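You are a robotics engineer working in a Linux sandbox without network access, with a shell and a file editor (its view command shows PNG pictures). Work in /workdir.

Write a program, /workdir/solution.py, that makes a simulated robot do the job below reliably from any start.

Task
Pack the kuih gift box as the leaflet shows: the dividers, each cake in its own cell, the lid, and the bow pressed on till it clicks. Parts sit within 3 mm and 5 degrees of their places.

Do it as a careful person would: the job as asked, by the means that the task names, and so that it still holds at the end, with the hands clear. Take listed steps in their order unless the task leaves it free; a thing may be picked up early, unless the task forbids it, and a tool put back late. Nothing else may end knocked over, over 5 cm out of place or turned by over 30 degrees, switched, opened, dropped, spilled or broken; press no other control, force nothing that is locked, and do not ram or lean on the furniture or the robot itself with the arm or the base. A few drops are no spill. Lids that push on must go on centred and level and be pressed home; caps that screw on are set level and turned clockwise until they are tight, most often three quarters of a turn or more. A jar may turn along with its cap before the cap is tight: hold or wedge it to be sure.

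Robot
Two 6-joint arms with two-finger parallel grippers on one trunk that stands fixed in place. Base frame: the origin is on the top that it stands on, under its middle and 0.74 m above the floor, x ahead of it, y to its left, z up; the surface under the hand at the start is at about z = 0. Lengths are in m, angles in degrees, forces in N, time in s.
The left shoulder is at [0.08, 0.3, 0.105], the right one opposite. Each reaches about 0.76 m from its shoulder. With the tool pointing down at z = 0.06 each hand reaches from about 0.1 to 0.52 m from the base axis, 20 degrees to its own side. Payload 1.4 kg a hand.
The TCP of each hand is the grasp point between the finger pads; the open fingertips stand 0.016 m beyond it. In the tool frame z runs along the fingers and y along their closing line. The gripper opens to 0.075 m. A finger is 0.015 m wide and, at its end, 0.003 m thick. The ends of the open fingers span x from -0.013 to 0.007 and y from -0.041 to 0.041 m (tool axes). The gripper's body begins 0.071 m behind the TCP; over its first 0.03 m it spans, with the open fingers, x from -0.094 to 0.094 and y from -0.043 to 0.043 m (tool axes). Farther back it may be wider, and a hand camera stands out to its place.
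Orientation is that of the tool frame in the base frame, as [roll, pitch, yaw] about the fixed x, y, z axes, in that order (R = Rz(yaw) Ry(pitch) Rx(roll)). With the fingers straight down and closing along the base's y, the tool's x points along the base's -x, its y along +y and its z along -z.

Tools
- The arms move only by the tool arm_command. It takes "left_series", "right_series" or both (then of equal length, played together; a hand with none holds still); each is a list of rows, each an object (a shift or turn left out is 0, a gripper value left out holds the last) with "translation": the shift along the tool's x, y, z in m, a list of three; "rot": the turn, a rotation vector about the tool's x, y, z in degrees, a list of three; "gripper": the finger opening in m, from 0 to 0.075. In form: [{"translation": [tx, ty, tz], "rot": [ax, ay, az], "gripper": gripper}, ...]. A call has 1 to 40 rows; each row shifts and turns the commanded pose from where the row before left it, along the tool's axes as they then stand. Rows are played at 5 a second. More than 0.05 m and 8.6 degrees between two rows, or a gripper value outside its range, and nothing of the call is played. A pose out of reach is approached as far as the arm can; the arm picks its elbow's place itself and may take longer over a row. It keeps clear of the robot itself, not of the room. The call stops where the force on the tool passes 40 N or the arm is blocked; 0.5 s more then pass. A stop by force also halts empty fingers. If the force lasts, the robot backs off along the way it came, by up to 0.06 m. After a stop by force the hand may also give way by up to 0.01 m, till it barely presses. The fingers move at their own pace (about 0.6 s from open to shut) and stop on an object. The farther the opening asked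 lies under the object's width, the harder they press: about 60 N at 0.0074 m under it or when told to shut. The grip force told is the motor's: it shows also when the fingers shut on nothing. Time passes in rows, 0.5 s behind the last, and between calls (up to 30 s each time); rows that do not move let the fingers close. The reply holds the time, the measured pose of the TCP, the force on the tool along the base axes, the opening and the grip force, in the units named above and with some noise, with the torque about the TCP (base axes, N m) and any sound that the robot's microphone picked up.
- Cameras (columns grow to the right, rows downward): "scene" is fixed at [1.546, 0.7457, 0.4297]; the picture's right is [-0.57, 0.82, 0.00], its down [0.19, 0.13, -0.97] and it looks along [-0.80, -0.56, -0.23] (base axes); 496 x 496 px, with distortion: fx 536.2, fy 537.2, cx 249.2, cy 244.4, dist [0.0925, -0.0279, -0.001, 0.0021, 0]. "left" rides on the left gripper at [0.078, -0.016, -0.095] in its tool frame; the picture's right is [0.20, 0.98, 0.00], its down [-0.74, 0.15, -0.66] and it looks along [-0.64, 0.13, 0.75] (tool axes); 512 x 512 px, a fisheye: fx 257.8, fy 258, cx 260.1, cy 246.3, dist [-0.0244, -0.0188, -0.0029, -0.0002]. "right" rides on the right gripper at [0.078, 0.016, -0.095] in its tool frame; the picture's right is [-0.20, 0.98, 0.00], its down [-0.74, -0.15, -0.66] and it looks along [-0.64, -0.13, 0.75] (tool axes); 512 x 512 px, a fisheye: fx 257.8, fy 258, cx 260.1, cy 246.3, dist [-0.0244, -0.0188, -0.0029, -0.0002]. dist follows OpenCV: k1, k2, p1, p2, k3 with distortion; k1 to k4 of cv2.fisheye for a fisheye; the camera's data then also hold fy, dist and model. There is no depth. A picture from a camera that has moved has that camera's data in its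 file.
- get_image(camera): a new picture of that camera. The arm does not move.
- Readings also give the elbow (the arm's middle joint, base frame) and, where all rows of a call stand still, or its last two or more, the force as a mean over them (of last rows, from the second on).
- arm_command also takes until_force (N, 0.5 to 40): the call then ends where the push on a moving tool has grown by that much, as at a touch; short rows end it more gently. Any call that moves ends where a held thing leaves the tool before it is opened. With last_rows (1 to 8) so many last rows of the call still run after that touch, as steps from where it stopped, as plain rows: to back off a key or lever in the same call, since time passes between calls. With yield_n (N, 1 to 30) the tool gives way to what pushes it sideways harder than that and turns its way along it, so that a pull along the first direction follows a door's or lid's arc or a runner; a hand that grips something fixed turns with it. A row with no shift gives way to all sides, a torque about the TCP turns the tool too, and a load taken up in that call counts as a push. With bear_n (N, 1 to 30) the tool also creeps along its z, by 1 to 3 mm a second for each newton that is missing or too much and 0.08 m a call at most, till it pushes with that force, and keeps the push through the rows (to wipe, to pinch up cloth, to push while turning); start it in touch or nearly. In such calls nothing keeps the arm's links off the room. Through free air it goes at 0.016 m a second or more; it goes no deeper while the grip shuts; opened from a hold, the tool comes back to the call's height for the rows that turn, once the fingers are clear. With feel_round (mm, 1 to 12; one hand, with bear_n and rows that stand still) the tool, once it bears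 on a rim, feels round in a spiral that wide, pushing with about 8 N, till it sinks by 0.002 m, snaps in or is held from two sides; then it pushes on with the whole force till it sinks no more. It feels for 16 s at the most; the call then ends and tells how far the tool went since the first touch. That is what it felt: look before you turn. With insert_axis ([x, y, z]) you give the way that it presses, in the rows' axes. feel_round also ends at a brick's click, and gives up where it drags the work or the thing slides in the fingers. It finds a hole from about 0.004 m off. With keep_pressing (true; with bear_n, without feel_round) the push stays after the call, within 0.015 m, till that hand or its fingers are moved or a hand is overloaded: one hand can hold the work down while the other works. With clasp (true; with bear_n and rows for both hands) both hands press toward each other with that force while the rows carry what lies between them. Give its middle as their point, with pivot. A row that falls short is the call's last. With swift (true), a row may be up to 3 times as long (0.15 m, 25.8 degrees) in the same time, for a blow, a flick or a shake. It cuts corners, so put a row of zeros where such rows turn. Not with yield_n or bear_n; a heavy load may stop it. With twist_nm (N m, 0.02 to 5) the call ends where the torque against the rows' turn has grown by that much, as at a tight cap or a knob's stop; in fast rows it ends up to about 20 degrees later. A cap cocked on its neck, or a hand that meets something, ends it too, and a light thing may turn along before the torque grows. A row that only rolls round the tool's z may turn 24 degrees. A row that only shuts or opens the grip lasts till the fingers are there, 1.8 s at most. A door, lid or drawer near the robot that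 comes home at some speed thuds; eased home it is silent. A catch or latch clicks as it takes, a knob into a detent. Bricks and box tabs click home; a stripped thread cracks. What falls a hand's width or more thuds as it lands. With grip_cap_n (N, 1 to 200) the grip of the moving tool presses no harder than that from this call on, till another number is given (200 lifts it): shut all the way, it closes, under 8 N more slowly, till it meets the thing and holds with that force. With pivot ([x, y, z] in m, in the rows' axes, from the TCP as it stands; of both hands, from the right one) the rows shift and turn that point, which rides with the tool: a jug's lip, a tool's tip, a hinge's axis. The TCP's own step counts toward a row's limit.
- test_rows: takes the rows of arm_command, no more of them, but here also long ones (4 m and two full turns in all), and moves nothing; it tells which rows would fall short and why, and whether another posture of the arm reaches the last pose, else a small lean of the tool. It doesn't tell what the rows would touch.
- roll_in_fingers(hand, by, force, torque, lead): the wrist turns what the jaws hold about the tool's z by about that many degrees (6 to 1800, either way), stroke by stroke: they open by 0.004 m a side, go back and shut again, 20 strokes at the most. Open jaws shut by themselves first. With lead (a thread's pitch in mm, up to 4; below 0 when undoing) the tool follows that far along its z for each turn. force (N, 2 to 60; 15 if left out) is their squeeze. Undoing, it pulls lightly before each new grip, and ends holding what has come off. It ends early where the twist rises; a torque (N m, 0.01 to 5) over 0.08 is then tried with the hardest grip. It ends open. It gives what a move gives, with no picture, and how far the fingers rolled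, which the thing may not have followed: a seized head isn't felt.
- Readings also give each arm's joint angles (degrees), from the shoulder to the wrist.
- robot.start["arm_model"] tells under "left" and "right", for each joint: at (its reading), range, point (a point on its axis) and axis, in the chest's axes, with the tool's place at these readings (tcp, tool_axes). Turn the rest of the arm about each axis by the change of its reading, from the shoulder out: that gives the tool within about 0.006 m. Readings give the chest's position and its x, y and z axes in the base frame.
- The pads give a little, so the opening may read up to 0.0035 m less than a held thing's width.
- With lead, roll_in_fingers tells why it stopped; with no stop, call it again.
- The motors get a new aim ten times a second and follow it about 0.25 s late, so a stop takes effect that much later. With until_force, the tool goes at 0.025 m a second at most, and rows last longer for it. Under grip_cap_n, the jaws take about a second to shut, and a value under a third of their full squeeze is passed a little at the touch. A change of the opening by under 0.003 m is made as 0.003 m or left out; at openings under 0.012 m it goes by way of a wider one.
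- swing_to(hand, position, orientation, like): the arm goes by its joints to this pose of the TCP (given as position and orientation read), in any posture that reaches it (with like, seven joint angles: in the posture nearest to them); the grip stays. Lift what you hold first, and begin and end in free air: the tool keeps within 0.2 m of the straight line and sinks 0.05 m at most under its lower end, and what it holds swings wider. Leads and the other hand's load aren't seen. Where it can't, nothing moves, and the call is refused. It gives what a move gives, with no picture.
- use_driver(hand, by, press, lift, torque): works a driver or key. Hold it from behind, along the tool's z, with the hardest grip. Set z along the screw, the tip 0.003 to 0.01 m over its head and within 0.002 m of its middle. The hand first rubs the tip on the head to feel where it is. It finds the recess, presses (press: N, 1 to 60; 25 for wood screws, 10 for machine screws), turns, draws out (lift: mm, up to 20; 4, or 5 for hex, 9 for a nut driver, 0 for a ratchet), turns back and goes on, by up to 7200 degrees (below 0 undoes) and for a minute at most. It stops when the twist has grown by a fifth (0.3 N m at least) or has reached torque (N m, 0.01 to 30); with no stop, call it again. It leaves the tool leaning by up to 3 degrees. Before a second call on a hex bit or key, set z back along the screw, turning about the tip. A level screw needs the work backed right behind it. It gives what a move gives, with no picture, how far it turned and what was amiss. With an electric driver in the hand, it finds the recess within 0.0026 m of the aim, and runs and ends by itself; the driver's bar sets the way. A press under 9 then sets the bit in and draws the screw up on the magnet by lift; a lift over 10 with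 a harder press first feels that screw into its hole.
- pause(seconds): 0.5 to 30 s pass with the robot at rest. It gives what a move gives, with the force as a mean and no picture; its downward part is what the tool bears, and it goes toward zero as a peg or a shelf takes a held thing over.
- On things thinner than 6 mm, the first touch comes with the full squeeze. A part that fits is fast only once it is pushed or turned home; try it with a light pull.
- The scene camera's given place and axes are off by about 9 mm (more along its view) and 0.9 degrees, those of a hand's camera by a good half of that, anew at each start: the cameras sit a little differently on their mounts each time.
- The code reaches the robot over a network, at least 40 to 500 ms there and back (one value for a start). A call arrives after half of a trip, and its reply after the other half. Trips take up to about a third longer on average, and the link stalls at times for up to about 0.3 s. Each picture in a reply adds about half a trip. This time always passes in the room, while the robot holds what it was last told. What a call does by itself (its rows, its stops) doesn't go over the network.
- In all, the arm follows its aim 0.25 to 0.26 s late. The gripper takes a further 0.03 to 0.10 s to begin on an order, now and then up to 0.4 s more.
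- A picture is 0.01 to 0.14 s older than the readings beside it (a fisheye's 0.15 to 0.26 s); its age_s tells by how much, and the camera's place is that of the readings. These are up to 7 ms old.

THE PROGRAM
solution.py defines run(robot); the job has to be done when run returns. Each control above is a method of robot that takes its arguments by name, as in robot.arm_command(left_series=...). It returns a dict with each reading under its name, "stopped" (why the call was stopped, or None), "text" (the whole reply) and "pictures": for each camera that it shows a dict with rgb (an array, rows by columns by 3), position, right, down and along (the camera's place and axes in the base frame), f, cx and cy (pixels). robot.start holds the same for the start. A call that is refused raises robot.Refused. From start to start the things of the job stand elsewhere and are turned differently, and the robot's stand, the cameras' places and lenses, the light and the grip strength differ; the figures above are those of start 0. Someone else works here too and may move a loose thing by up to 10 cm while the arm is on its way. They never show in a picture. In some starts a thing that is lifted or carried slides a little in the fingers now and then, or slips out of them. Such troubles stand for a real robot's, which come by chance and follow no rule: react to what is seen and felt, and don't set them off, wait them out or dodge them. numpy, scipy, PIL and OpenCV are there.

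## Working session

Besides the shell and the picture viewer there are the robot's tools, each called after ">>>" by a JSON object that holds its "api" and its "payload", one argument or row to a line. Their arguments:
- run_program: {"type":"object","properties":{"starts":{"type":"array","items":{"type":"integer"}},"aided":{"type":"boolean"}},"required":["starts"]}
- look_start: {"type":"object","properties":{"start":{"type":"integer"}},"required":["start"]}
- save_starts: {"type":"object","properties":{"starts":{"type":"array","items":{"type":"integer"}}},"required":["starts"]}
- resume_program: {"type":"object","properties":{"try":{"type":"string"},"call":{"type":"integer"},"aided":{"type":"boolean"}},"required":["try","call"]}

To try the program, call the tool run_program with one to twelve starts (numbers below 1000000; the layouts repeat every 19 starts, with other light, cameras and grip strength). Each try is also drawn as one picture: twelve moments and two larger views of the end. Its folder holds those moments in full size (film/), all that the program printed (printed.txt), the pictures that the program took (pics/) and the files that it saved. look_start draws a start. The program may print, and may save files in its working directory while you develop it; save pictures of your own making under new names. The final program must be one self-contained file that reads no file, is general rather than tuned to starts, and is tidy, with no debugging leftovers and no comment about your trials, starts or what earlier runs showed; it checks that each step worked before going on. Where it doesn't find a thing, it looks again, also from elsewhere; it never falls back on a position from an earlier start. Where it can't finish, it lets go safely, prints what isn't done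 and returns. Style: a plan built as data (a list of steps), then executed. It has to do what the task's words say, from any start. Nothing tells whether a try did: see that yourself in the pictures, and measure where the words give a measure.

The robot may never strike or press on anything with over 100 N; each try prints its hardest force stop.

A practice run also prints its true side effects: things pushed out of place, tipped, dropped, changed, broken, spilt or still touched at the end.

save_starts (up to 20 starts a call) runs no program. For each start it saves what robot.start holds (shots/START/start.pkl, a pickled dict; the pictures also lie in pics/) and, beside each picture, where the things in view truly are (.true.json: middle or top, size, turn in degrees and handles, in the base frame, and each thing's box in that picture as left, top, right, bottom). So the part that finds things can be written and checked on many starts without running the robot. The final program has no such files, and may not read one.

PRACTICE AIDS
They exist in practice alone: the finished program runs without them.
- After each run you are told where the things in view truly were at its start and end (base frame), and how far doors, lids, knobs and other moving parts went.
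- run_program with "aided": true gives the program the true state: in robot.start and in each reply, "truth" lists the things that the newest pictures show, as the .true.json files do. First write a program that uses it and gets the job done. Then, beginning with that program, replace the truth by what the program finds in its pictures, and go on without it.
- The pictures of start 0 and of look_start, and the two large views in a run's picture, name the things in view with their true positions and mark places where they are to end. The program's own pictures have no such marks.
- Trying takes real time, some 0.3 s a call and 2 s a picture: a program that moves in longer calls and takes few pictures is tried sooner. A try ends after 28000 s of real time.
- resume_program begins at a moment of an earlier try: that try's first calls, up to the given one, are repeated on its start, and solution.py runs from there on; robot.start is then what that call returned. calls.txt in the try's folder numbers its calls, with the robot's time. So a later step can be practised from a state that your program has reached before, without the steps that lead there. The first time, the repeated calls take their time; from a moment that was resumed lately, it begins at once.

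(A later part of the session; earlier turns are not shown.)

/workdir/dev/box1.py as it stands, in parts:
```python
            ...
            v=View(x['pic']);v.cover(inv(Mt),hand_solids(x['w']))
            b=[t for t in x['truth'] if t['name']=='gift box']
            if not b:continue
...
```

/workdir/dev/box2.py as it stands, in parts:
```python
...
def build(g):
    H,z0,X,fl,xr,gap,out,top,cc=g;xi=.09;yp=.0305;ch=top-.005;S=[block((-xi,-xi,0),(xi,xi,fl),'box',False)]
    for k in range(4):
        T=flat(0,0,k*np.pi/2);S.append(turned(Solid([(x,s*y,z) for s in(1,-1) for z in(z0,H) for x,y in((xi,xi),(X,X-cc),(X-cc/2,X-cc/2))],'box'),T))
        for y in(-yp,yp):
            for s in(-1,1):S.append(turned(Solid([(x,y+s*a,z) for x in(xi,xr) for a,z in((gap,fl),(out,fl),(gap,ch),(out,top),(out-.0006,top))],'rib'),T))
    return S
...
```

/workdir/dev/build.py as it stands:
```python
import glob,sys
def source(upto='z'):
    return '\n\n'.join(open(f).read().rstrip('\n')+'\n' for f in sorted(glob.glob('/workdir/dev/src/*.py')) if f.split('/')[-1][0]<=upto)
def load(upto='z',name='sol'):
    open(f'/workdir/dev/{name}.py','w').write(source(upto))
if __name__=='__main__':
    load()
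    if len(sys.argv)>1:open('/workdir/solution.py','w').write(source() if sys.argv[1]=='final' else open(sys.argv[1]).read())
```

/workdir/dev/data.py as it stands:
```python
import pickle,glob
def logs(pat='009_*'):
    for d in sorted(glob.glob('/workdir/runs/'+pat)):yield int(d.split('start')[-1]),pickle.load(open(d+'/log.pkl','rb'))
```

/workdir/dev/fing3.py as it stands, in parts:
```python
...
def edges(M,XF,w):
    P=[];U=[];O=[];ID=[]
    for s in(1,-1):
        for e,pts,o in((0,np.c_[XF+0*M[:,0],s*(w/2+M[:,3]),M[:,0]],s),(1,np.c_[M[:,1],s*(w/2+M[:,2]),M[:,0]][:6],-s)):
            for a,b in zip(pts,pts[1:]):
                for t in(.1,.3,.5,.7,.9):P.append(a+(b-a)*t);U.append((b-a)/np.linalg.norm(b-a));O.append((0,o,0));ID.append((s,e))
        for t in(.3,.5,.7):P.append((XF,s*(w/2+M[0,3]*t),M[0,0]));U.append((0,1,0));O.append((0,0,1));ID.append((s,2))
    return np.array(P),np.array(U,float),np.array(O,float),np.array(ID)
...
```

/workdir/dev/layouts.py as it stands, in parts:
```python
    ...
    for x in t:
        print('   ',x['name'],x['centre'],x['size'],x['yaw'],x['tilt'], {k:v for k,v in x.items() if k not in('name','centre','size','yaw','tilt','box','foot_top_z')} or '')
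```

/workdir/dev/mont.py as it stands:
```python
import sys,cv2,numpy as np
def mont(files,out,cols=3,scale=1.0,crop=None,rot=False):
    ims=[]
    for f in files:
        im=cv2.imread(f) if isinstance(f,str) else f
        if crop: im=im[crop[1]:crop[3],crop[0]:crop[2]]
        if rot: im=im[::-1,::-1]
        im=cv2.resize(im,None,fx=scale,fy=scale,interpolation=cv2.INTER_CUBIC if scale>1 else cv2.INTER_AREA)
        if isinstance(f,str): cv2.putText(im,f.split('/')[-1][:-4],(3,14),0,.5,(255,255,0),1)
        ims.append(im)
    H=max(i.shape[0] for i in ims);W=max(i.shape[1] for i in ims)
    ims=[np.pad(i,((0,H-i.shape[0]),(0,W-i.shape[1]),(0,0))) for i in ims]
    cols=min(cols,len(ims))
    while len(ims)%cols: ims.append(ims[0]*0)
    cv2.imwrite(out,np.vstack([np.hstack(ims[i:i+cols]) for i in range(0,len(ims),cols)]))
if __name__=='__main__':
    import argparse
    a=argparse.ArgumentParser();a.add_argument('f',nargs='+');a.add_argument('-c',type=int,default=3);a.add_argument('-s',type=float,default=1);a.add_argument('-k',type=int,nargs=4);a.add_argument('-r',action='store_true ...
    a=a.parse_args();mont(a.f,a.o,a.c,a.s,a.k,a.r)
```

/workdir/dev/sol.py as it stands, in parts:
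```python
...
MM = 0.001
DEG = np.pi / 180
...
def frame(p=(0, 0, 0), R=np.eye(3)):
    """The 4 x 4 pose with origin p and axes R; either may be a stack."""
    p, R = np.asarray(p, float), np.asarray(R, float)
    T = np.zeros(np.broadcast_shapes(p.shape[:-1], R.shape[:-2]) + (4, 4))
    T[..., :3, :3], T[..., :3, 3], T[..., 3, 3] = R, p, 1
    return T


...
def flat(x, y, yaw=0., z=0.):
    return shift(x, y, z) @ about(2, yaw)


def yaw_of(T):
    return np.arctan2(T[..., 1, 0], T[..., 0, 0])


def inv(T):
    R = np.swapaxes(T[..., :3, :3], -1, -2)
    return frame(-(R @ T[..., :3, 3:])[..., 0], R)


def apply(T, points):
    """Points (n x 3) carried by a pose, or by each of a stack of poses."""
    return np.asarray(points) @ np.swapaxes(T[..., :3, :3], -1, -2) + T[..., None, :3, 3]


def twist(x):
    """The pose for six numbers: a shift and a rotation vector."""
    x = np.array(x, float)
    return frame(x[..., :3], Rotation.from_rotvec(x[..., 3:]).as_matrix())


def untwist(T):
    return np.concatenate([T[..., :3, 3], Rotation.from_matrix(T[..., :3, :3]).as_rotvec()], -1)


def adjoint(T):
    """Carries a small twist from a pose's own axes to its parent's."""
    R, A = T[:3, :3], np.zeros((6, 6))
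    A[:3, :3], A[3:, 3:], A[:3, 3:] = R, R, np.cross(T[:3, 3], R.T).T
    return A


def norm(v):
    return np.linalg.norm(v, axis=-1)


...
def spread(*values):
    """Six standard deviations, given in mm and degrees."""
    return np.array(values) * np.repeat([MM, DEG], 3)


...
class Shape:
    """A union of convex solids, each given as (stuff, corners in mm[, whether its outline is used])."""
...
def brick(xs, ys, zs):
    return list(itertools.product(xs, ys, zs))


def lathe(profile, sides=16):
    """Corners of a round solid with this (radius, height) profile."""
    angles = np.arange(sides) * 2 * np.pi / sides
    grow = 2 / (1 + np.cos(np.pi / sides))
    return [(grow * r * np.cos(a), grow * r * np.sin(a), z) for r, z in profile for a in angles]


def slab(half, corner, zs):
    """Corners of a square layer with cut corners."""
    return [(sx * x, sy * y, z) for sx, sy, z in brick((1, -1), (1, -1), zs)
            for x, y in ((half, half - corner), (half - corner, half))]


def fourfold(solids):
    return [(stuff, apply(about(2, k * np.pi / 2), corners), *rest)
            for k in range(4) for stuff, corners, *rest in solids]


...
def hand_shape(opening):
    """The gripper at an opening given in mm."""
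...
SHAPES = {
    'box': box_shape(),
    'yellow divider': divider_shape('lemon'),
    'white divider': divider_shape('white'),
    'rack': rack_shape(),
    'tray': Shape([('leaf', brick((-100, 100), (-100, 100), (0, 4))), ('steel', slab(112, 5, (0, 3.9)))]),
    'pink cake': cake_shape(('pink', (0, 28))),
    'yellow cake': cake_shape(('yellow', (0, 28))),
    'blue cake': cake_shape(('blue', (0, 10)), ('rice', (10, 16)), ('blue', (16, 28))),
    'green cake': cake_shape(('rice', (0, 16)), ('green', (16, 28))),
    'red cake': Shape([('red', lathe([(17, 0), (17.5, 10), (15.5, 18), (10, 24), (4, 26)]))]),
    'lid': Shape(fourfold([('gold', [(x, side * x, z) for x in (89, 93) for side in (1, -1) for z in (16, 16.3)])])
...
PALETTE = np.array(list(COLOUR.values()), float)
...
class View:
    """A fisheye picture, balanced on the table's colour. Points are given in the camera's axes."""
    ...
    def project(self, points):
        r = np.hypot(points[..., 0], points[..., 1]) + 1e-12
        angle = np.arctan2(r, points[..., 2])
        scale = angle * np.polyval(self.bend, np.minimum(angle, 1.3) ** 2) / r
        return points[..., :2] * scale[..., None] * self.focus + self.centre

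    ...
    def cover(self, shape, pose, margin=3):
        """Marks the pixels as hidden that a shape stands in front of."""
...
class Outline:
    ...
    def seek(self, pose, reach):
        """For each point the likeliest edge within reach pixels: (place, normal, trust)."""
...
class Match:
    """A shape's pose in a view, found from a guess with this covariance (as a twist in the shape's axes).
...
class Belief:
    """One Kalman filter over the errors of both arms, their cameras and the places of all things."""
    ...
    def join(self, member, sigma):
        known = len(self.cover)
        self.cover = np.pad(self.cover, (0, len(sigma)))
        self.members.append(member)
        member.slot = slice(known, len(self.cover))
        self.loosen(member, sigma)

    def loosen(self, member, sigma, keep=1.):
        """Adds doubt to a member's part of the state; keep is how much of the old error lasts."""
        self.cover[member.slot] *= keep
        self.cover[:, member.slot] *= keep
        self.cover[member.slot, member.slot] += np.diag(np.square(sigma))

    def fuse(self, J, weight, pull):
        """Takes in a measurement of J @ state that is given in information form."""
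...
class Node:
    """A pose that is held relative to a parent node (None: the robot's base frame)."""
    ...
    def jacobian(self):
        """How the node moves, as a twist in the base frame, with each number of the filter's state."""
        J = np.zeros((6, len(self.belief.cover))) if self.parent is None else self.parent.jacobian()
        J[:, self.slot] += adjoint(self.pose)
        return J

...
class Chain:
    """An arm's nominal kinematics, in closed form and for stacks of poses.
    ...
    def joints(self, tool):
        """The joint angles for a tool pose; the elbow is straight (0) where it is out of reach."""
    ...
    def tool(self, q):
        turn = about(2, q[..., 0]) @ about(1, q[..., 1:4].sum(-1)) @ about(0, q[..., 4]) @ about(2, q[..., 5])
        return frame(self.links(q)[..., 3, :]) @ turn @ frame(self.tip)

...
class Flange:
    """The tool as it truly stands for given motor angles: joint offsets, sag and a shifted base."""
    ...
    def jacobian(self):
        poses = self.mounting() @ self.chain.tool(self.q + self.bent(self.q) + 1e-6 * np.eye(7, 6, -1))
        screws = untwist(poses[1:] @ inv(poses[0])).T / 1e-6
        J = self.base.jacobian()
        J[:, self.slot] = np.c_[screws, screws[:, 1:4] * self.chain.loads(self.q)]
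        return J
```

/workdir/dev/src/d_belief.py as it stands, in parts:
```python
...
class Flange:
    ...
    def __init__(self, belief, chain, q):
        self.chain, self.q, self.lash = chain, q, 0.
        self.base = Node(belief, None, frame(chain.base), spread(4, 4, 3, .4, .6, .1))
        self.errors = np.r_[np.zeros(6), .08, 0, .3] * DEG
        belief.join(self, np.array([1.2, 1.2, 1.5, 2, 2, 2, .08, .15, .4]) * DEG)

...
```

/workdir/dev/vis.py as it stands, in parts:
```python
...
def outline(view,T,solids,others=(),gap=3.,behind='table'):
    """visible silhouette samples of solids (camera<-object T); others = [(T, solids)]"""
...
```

```bash
cd /workdir; cat > dev/src/e_eye.py <<'EOF'
class Thing(Node):
    def __init__(self, belief, kind, pose, sigma):
        super().__init__(belief, None, pose, sigma)
        self.kind, self.shape = kind, SHAPES[kind]


GROUND = Shape([('table', brick((-1500, 1500), (-1500, 1500), (-10, 0)))])
WOBBLE = spread(.6, .6, .6, .15, .15, .15)      # what the arm's model leaves unexplained in a new posture
BLUR = spread(.25, .25, .25, .12, .12, .12)     # what a match gets wrong however clear the picture is
NUDGE = spread(3, 3, .3, .1, .1, 3)             # how far a resting thing may have been pushed unnoticed


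class Eye:
    """One hand's tool and camera as nodes of the filter."""

    def __init__(self, belief, side, start):
        self.belief, self.side = belief, side
        self.chain = Chain(start['arm_model'][side], np.round(start['chest position'], 3))
        picture = start['pictures'][side]
        axes = np.array([picture['right'], picture['down'], picture['along']]).T
        read = self.told(start)
        self.flange = Flange(belief, self.chain, self.chain.joints(read))
        self.tool = Node(belief, self.flange, np.eye(4), WOBBLE)
        mount = inv(read) @ frame(picture['position'], Rotation.from_matrix(axes).as_matrix())
        self.camera = Node(belief, self.tool, mount, spread(3.5, 3.5, 3.5, .5, .5, .5))
        self.opening, self.balance, self.view = start[side + '_width'], PALETTE[0], None

    def told(self, reply):
        turn = Rotation.from_euler('xyz', reply[self.side + '_orientation'], degrees=True)
        return frame(reply[self.side + '_position'], turn.as_matrix())

    def moved(self, q):
        """Takes in new motor angles: the gears' play changes sides and the unexplained error fades."""
        flange, change = self.flange, q - self.flange.q
        flange.q, flange.lash = q, np.clip(flange.lash - change[0], -flange.LASH, flange.LASH)
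        keep = np.exp(-norm(change) / .6)
        self.tool.local = twist(keep * untwist(self.tool.local))
        self.belief.loosen(self.tool, WOBBLE * np.sqrt(1 - keep ** 2), keep)

    def take(self, picture, empty):
        """Makes a picture the current view; empty fingers in it tell how the camera sits."""
        self.view = View(picture, self.camera.pose, self.balance)
        self.balance, hand = self.view.balance, hand_shape(round(self.opening / MM * 2) / 2)
        self.fingers = None
        if empty:
            self.fingers = match = self.match(self.tool, hand, [], spread(.3, .3, .3, .1, .1, .1))
            if match.share > .5:
                self.accept(self.tool, match, spread(.5, .3, .5, .5, .5, .5))
        self.view.cover(hand, inv(self.camera.local))

    def relation(self, node):
        """How a node's pose as the camera sees it depends on the filter's state."""
        return adjoint(inv(node.pose)) @ (node.jacobian() - self.camera.jacobian())

    def scene(self, things):
        seen_from = inv(self.camera.pose)
        return [(GROUND, seen_from)] + [(thing.shape, seen_from @ thing.pose) for thing in things]

    def match(self, node, shape, others, slack):
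        J = self.relation(node)
        doubt = J @ self.belief.cover @ J.T + np.diag(slack ** 2)
        return Match(self.view, shape, inv(self.camera.pose) @ node.pose, doubt, self.scene(others))

    def accept(self, node, match, blur=BLUR, slack=None):
        """Feeds a match to the filter. One that disagrees with it is put down to the thing having moved."""
        J, soften = self.relation(node), np.linalg.inv(np.eye(6) + match.weight * blur ** 2)
        weight, pull = soften @ match.weight, soften @ match.pull
        doubt = J @ self.belief.cover @ J.T
        scaled = np.linalg.solve(np.eye(6) + weight @ doubt, pull)
        rest = match.offset - doubt @ scaled
        match.surprise = scaled @ doubt @ scaled + rest @ weight @ rest
        if slack is not None and match.surprise > 20:
            self.belief.loosen(node, slack)
        self.belief.fuse(J, weight, pull)
EOF
python3 dev/build.py
cat > dev/off.py <<'EOF'
import sys,pickle,json,glob,time; sys.path.insert(0,'/workdir/dev')
from sol import *
from data import logs
from mont import mont
np.set_printoptions(precision=2,suppress=True,linewidth=200)
KIND={'gift box':'box','yellow divider':'yellow divider','white divider':'white divider','yellow tapioca cake':'yellow cake','pink layer cake':'pink cake','blue rice cake':'blue cake','green rice cake':'green cake','red bean cake':'red cake','clear lid':'lid','ribbon bow':'bow'}
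def tpose(t):return flat(*t['centre'][:2],t['yaw']*DEG,t['foot_top_z'][0])
def truths(L):
    T=[]
    for x in L:
        for t in x['truth']:
            if not any(u['name']==t['name'] and norm(np.subtract(u['centre'],t['centre']))<.01 for u in T):T.append(t)
    return T
def start_of(s):
    return pickle.load(open(f'/workdir/shots/{s%19}/start.pkl','rb'))
def setup(s,L,sig=spread(.35,.35,.2,.1,.1,.35)):
    B=Belief();st=start_of(s);E={h:Eye(B,h,st) for h in('left','right')};T=truths(L)
    th=[Thing(B,KIND[t['name']],tpose(t),sig) for t in T]
    D=[t for t in th if 'divider' in t.kind];c=np.mean([d.pose[:3,3] for d in D],0);th.append(Thing(B,'rack',flat(*c[:2],yaw_of(D[0].pose)),sig))
    C=[t for t in th if 'cake' in t.kind][:9];c=np.mean([d.pose[:3,3] for d in C],0);th.append(Thing(B,'tray',flat(*c[:2],np.angle(sum(np.exp(1j*yaw_of(d.pose)) for d in C))),spread(2,2,.2,.1,.1,2)))
    return B,E,th
def paint(view,ms,scale=2,gamma=.8,rot=True):
    im=cv2.resize((255*np.clip(view.image[...,::-1]/255.,0,1)**gamma).astype(np.uint8),None,fx=scale,fy=scale,interpolation=cv2.INTER_CUBIC)
    for m,pose in ms:
        if not hasattr(m,'outline'):continue
        for p,r,w in zip(view.project(apply(pose,m.outline.points)),m.miss,m.trust):
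            cv2.circle(im,tuple(int(a) for a in np.round(((p+.5)*scale-.5)*16)),14,(255,255,0) if abs(r)<1.2 and w>.3 else (0,0,255),-1,cv2.LINE_AA,4)
    return im[::-1,::-1].copy() if rot else im
def replay(s,L,each=None):
    B,E,th=setup(s,L);out=[]
    for i,x in enumerate(L):
        e=E[x['hand']];e.moved(e.chain.joints(x['T']));e.opening=x['w'];t0=time.time();e.take(x['pic'],True);ms=[]
        order=sorted(th,key=lambda t:(t.kind!='box',-t.shape.radius/norm(t.pose[:3,3]-e.camera.pose[:3,3])))
        for t in order:
            m=e.match(t,t.shape,[u for u in th if u is not t],NUDGE/3);pose=inv(e.camera.pose)@t.pose@twist(m.offset);m.surprise=-1
            m.ok=m.share>.55 and m.length>60 and t.kind not in('tray','rack')
            m.scene=e.scene([u for u in th if u is not t])
            if m.ok:e.accept(t,m,slack=NUDGE)
            ms.append((t,m,pose))
        out.append(dict(s=s,i=i,tag=x['tag'],view=e.view,ms=ms,fingers=e.fingers,fpose=inv(e.camera.local),dt=time.time()-t0,w=x['w']))
    return B,E,th,out
if __name__=='__main__':
    for s,L in logs():
        if s!=int(sys.argv[1]):continue
        B,E,th,out=replay(s,L)
        for o in out:print(o['i'],o['tag'],'%.1fs f%.2f'%(o['dt'],o['fingers'].share),' '.join('%s%s:%d/%d'%(t.kind[0],t.kind.split()[-1][:2],m.share*100,m.surprise) for t,m,p in o['ms'] if m.length>0))
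        for e in E.values():print(e.flange.errors/DEG,untwist(frame(-e.chain.base)@e.flange.base.pose)/spread(1,1,1,1,1,1))
        mont([paint(o['view'],[(m,p) for t,m,p in o['ms']]+[(o['fingers'],o['fpose'])])[250:] for o in [out[int(k)] for k in sys.argv[2:]]],'/workdir/dev/v.png',2,.9)
EOF
python3 dev/off.py 26 2 11 15 17
```

```text
0 survey 0.2s f0.95 bbo:74/1 rra:58/-1 lli:44/-1 ydi:69/0 wdi:80/2 ydi:22/-1 wdi:90/2 bbo:87/-1
1 survey 0.3s f0.88 bbo:62/8 ttr:82/-1 lli:68/1 rra:31/-1 wdi:95/0 wdi:73/0 ydi:53/-1 ydi:48/-1 bbo:99/0 rca:73/0 pca:100/1 pca:100/0 gca:87/0 yca:97/0 bca:88/0 gca:75/0 yca:98/0 bca:87/0
2 survey 0.2s f0.95 bbo:91/2 ttr:72/-1 lli:37/-1 rca:87/0 pca:92/0 pca:98/0 bbo:99/-1 bca:97/0 yca:95/0 gca:85/0 bca:90/0 yca:84/0 gca:91/0
3 survey 0.2s f0.83 bbo:90/0 ttr:78/-1 lli:61/0 bbo:99/0 gca:81/0 gca:87/0 yca:90/-1
4 survey 0.2s f0.82 bbo:67/1 rra:35/-1 lli:49/-1 ydi:52/-1 ydi:22/-1 wdi:98/1 wdi:95/0 bbo:64/-1
5 survey 0.2s f0.95 ttr:86/-1 lli:23/-1 gca:67/0 bbo:100/-1
6 survey 0.3s f0.92 bbo:78/0 lli:22/-1 wdi:55/-1 wdi:79/-1 ydi:49/-1 ydi:92/-1 bca:100/5 bca:86/0 rca:81/0 yca:96/0 yca:92/0 gca:73/0 pca:80/0 gca:74/0 pca:69/0 bbo:90/0
7 survey 0.3s f0.60 bbo:66/4 ttr:76/-1 lli:39/-1 wdi:80/-1 ydi:96/-1 rca:90/1 bca:84/1 bca:88/0 yca:99/0 yca:95/0 pca:79/0 gca:93/0 gca:85/0 pca:78/0 bbo:100/-1
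8 survey 0.2s f0.82 bbo:74/0 ttr:89/-1 lli:43/-1 wdi:65/-1 wdi:80/-1 ydi:69/-1 ydi:100/-1 gca:76/-1 gca:7/-1 pca:100/-1 bbo:98/-1
9 survey 0.2s f0.82 bbo:58/0 ttr:60/-1 lli:47/-1 wdi:68/-1 wdi:86/-1 ydi:93/-1 yca:89/0 yca:82/0 gca:74/0 gca:74/0 pca:39/-1 bbo:100/-1
10 divider 0.3s f0.81 rra:70/-1 wdi:72/0 wdi:87/0 ydi:58/0 ydi:68/0 lli:71/2
11 divider 0.3s f0.95 bbo:66/-1 ydi:82/0 rra:80/-1 ydi:79/2 wdi:87/1 wdi:95/0 lli:50/-1 bbo:97/0
12 divider 0.2s f0.87 rra:70/-1 ydi:76/3 ydi:75/2 wdi:90/1 wdi:84/0 lli:77/2
13 divider 0.2s f0.88 rra:59/-1 ydi:93/2 ydi:56/12 wdi:94/0 wdi:94/0 lli:58/0
14 cake 0.3s f0.73 bbo:62/0 ttr:58/-1 yca:100/2 rca:66/0 bca:84/0 pca:77/0 yca:93/0 gca:82/0 bca:78/0 pca:82/0 gca:79/0
15 cake 0.3s f0.73 bbo:68/0 ttr:48/-1 bca:100/0 rca:63/0 yca:95/0 bca:32/-1 pca:76/0 yca:93/0 gca:80/0 pca:77/0 gca:91/0 bbo:99/-1
16 cake 0.3s f0.73 bbo:58/0 ttr:55/-1 rca:93/3 bca:93/0 pca:73/0 yca:99/0 wdi:16/-1 bca:94/0 yca:88/0 pca:99/0 gca:86/0 gca:90/0
17 lid 0.2s f0.97 lli:80/10
18 lid 0.3s f0.91 wdi:55/6 rra:59/-1 wdi:78/0 lli:78/6 ydi:55/-1 ydi:85/-1
19 lid 0.2s f0.95 lli:3/-1
20 bow 0.2s f0.95 ttr:62/-1 bbo:43/-1 gca:58/0 gca:60/0 yca:81/-1 bca:53/-1
21 bow 0.2s f0.91 lli:64/0 wdi:22/-1 bbo:74/1
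22 bow 0.2s f0.90 bbo:59/0 lli:38/-1 wdi:49/-1 wdi:81/-1 bbo:74/0 ydi:100/-1
[-0.21  0.79 -0.29 -3.89 -0.68 -1.25  0.    0.08  0.24] [-14.3   -0.53   3.05  -0.11  -0.68  -0.  ]
[-0.46  0.19 -0.23  1.95 -2.2  -1.56  0.09  0.09  0.49] [11.91 -1.86 -3.29 -0.15 -0.91 -0.  ]
```

View /workdir/dev/v.png

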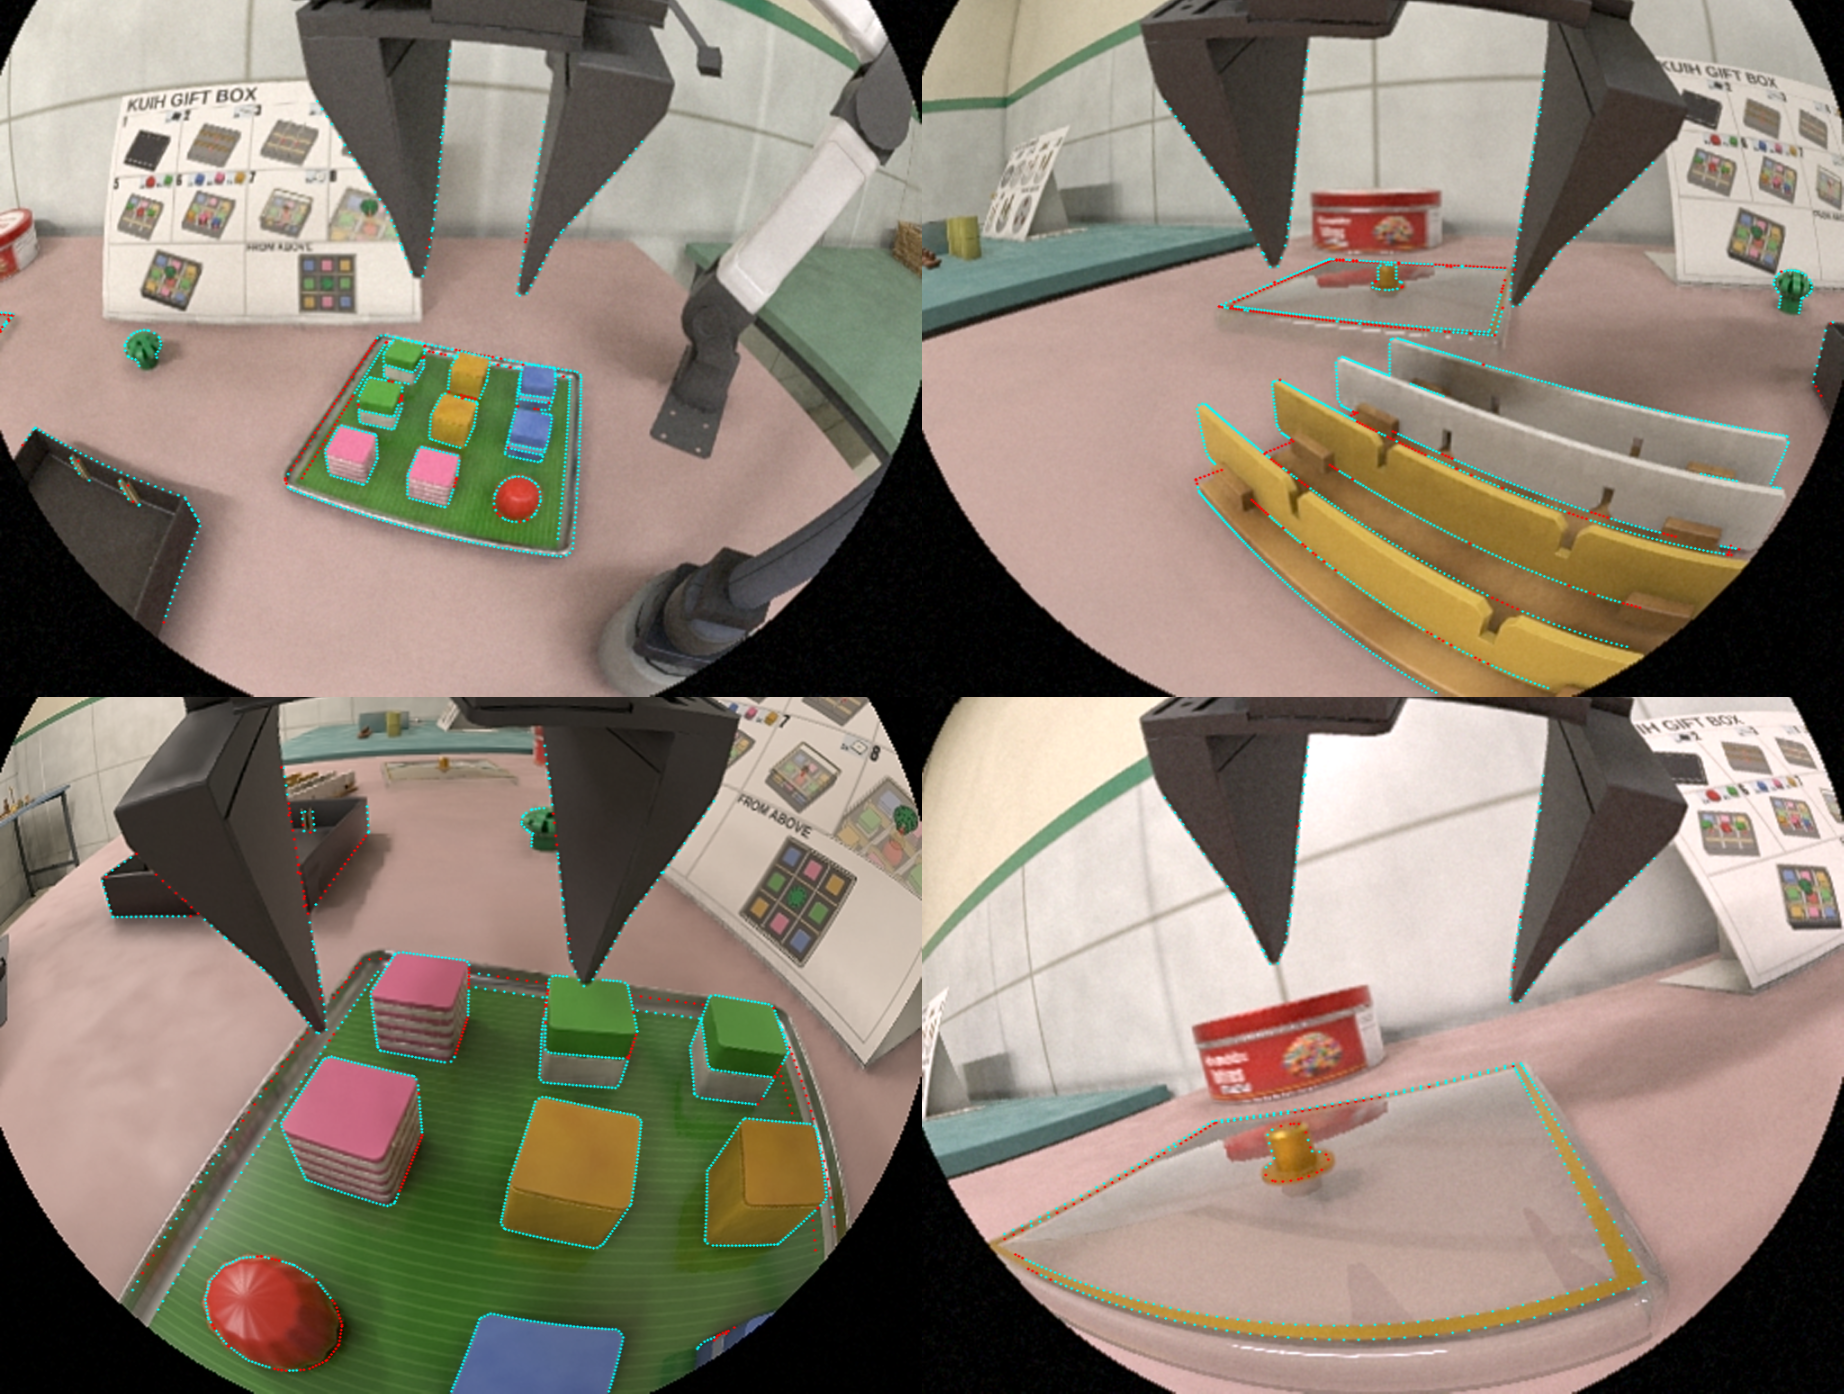

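```bash
cd /workdir; sed -i 's/spread(4, 4, 3, .4, .6, .1)/spread(8, 8, 4, .4, .7, .1)/' dev/src/d_belief.py; python3 dev/build.py
cat > dev/geo2.py <<'EOF'
from off import *
import sol
def geofit(items,build,g0,names,rounds=4,gsig=2.):
    g=np.array(g0,float)
    for rd in range(rounds):
        S=Shape(build(g));Cp=[[np.array(s[1],float)*MM for s in build(g+e*.01)] for e in np.eye(len(g))];C0=np.concatenate(S.corners);dC=np.array([(np.concatenate(c)-C0)/.01 for c in Cp])
        base=np.cumsum([0]+[len(c) for c in S.corners]);ix=np.array([[base[o]+np.argmin(norm(S.corners[o]-e[k])) for k in(0,1)] for e,o in zip(S.edges,S.owners)])
        A=np.eye(len(g))/gsig**2;b=(g-g0)/gsig**2;sh=[]
        for view,pose,scene,sig in items:
            m=Match(view,S,pose,np.diag(sig**2),scene)
            if m.share<.3:continue
            sh.append(m.share);o=m.outline;T=pose@twist(m.offset);edge,n,tr=o.seek(T,3 if rd<2 else 2)
            a,u=S.edges[:,0],S.edges[:,1]-S.edges[:,0];t=np.clip(((o.points[:,None]-a)*u).sum(-1)/(u*u).sum(-1),0,1);d=norm(a+t[...,None]*u-o.points[:,None])+1*(S.stuff[S.owners]!=o.stuff[:,None]);k=d.argmin(1);t=t[np.arange(len(k)),k][:,None]
            dP=dC[:,ix[k,0]]*(1-t)+dC[:,ix[k,1]]*t
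            res=lambda T,P:((view.project(apply(T,P))-edge)*n).sum(-1)
            r=res(T,o.points);Jg=np.array([(res(T,o.points+d*.01)-r)/.01 for d in dP]).T;Jx=((res(T@twist(1e-6*np.eye(6)),o.points)-r)/1e-6).T
            W=tr/(1+(r/(1.5 if rd<2 else .9))**2)**2*o.gap/10;Hx=Jx.T@(Jx*W[:,None])+np.diag(sig**-2.);C=Jg.T@(Jx*W[:,None])
            A+=Jg.T@(Jg*W[:,None])-C@np.linalg.solve(Hx,C.T);b+=Jg.T@(W*r)-C@np.linalg.solve(Hx,Jx.T@(W*r)+m.offset/sig**2)
        g-=np.linalg.solve(A,b)*1.2
    print(' '.join('%s=%.1f(%.1f)'%v for v in zip(names,g,np.sqrt(np.diag(np.linalg.inv(A))))),'n',len(sh),'share %.2f'%np.mean(sh));return g
def fitk(items,fn,**g):return geofit(items,lambda v:fn(**dict(zip(g,v))),np.array(list(g.values()),float),list(g))
def collect(kinds,maxd=.3,ss=None):
    I={k:[] for k in kinds}
    for s,L in logs():
        if ss and s not in ss:continue
        B,E,th,out=replay(s,L);print(s,*[np.r_[e.flange.errors/DEG,(untwist(frame(-e.chain.base)@e.flange.base.pose)/spread(1,1,1,1,1,1))[:5]] for e in E.values()],sep='\n   ')
        for o in out:
            v=o['view'];v.pixels=None;v.lit=None
            for t,m,p in o['ms']:
                if t.kind in I and norm(p[:3,3])<maxd+t.shape.radius/2 and m.length>100 and m.share>.3:I[t.kind].append((v,p,m.scene,spread(.7,.7,.5,.2,.2,.5)*(3 if t.kind=='tray' else 1)))
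    return I
if __name__=='__main__':
    I=collect(list(SHAPES),.24)
    def cake(layers):
        return lambda h,c,top,bot,**k:[(st,slab(h,c,zs)) for st,zs in layers(bot,top,**k)]
    fitk(I['yellow cake'],cake(lambda b,t:[('yellow',(b,t))]),h=16,c=1.8,top=28,bot=0)
    fitk(I['pink cake'],cake(lambda b,t:[('pink',(b,t))]),h=16,c=1.8,top=28,bot=0)
    fitk(I['green cake'],cake(lambda b,t,m:[('rice',(b,m)),('green',(m,t))]),h=16,c=1.8,top=28,bot=0,m=16)
    fitk(I['blue cake'],cake(lambda b,t,m,n:[('blue',(b,m)),('rice',(m,n)),('blue',(n,t))]),h=16,c=1.8,top=28,bot=0,m=10,n=16)
    fitk(I['red cake'],lambda a,b,c,d,e,t:[('red',lathe([(a,0),(b,8),(c,15),(d,21),(e,t)]))],a=17,b=17.5,c=16.5,d=13,e=5,t=26)
    fitk(I['bow'],lambda r,a,b,c,d,za,zt:[('ribbon',lathe([(r,0),(r,za)])),('ribbon',lathe([(a,za),(b,22),(c,27),(d,32),(8,zt)]))],r=12,a=17,b=22,c=22,d=18,za=17,zt=36)
    fitk(I['lid'],lambda a,b,z,rf,zf,r,zt:fourfold([('gold',[(x,s*x,zz) for x in(a,b) for s in(1,-1) for zz in(z,z+.3)])])+[('gold',lathe([(rf,z),(rf,zf)])),('gold',lathe([(r,zf),(r,zt-1),(r-1,zt)]))],a=89,b=93,z=16,rf=12,zf=18,r=7,zt=32)
    fitk(I['rack'],lambda a,b,z,x,l,w,h:[('wood',brick((-a,a),(-b,b),(0,z)))]+[('wood',brick((xx-l,xx+l),(y-w,y+w),(z,h))) for xx in(-x,x) for y in(-48,-16,16,48)],a=76,b=63,z=6,x=65,l=8,w=6,h=13)
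    for k,st in(('yellow divider','lemon'),('white divider','white')):
        fitk(I[k],lambda l,t,b,h,c,cz,d:[(st,[(s*x,y,z) for s in(1,-1) for y in(-t,t) for x,z in((l-c,b),(l,b+cz),(l,h-d),(l-d,h))])],l=89.5,t=1.5,b=0,h=22,c=2.5,cz=2.5,d=1)
    fitk(I['tray'],lambda a,b,z,r:[('leaf',brick((-a,a),(-a,a),(0,4)))]+fourfold([('steel',[(x,s*(x-2),zz) for x,zz in((b-r,z),(b,z),(b,z-2),(b-r,0)) for s in(1,-1)])]),a=100,b=112,z=10,r=4)
EOF
time python3 dev/geo2.py
```

```text
20
   [ 0.55  0.27  0.45 -0.3   2.33 -1.56 -0.    0.    0.2   1.7   4.12  0.4   0.25 -0.4 ]
   [ 0.21  0.09  0.05  0.04  0.92 -0.76  0.07  0.01  0.41  1.99  1.97 -1.33  0.2  -0.45]
21
   [ 0.52  0.26 -0.32 -1.46  1.65  3.69  0.06  0.06  0.24 -5.53  0.34  1.8   0.18 -0.79]
   [-0.15  0.6  -0.51  0.6  -0.93 -0.51  0.01  0.08  0.3   3.37 -2.09 -1.38  0.09 -0.71]
25
   [-0.1  -0.01 -0.57  1.19  0.1  -3.06  0.06  0.    0.43  4.94  2.45 -4.54  0.06 -0.68]
   [ 0.25  0.09  0.19  1.36  0.41 -2.65  0.06 -0.02  0.26  9.02  0.16 -3.62 -0.11 -0.98]
26
   [ -0.21   0.87  -0.21  -3.96  -0.69  -1.25  -0.     0.07   0.24 -14.63  -0.55   3.53  -0.11  -0.67]
   [-0.38  0.28 -0.17  1.99 -2.2  -1.5   0.09  0.08  0.47 12.58 -1.89 -3.71 -0.05 -0.97]
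28
   [ -0.62   0.23  -0.28  -3.75  -1.35   0.87   0.02   0.1   -0.02 -13.67   0.09   1.42  -0.14  -0.57]
   [-0.37  0.37 -0.94  5.87 -0.41 -0.93  0.04 -0.01  0.19 20.61 -0.83 -9.72 -0.21 -0.78]
30
   [-0.49  0.26 -0.51  1.64 -0.98  0.96  0.05  0.02  0.24  7.22  0.6  -3.48  0.17 -0.74]
   [ 0.33  0.04 -0.95 -1.74  0.67 -0.59  0.05  0.12  0.25 -6.3  -0.56 -1.28 -0.16 -0.68]
34
   [-0.43 -0.66 -0.24 -1.41 -1.49  0.92  0.03  0.02  0.25 -6.53 -2.35 -1.27 -0.06  0.3 ]
   [-0.2   0.63 -0.33 -0.7  -1.08  1.52  0.01  0.08  0.21 -0.17 -4.65  0.72 -0.35 -0.85]
35
   [  0.46   0.45  -1.11  -3.25   0.51  -0.48   0.06   0.15   0.36 -14.08   1.24   2.01   0.34  -0.8 ]
   [ 0.19  0.   -0.64  1.42  0.9  -1.45  0.06  0.06  0.44  6.37  2.69 -3.42  0.02 -0.68]
36
   [ -0.51   0.81  -0.22  -3.08  -1.07  -0.55  -0.12  -0.11  -0.2  -12.79   1.96  -2.95   0.05  -0.58]
   [ -0.84   0.26  -1.1   -3.4   -1.97  -0.57   0.02   0.09   0.24 -15.06  -1.65   0.25  -0.32  -0.32]
h=16.1(0.0) c=2.3(0.1) top=27.9(0.1) bot=0.3(0.2) n 56 share 0.92
h=16.1(0.0) c=2.2(0.1) top=27.9(0.1) bot=0.1(0.2) n 48 share 0.78
h=15.9(0.1) c=2.0(0.1) top=28.0(0.1) bot=0.3(0.2) m=15.7(0.1) n 59 share 0.82
h=16.1(0.0) c=2.1(0.1) top=27.8(0.1) bot=0.1(0.2) m=10.1(0.2) n=16.3(0.1) n 51 share 0.87
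a=15.9(0.2) b=17.5(0.1) c=16.7(0.1) d=13.4(0.2) e=5.1(1.7) t=26.2(1.0) n 15 share 0.82
r=12.3(0.1) a=18.3(1.0) b=22.7(0.1) c=22.6(0.1) d=17.0(0.2) za=17.2(0.9) zt=37.0(0.2) n 27 share 0.88
a=88.8(0.1) b=92.9(0.1) z=16.0(0.1) rf=14.2(0.1) zf=17.6(0.2) r=7.8(0.1) zt=32.5(0.2) n 33 share 0.84
a=76.4(0.2) b=62.8(0.2) z=5.8(0.3) x=65.2(0.5) l=7.9(0.7) w=4.9(0.3) h=13.6(0.5) n 25 share 0.64
l=89.3(0.2) t=1.6(0.0) b=0.1(0.2) h=21.8(0.1) c=2.6(0.6) cz=2.5(0.5) d=1.4(0.4) n 60 share 0.75
l=89.6(0.2) t=1.5(0.0) b=0.1(0.2) h=22.1(0.1) c=2.8(0.9) cz=1.9(0.4) d=1.7(0.3) n 66 share 0.85
a=101.8(0.2) b=111.6(0.2) z=11.3(0.1) r=1.8(0.1) n 37 share 0.67
real	1m28.152s
user	1m27.205s
sys	0m1.081s
```

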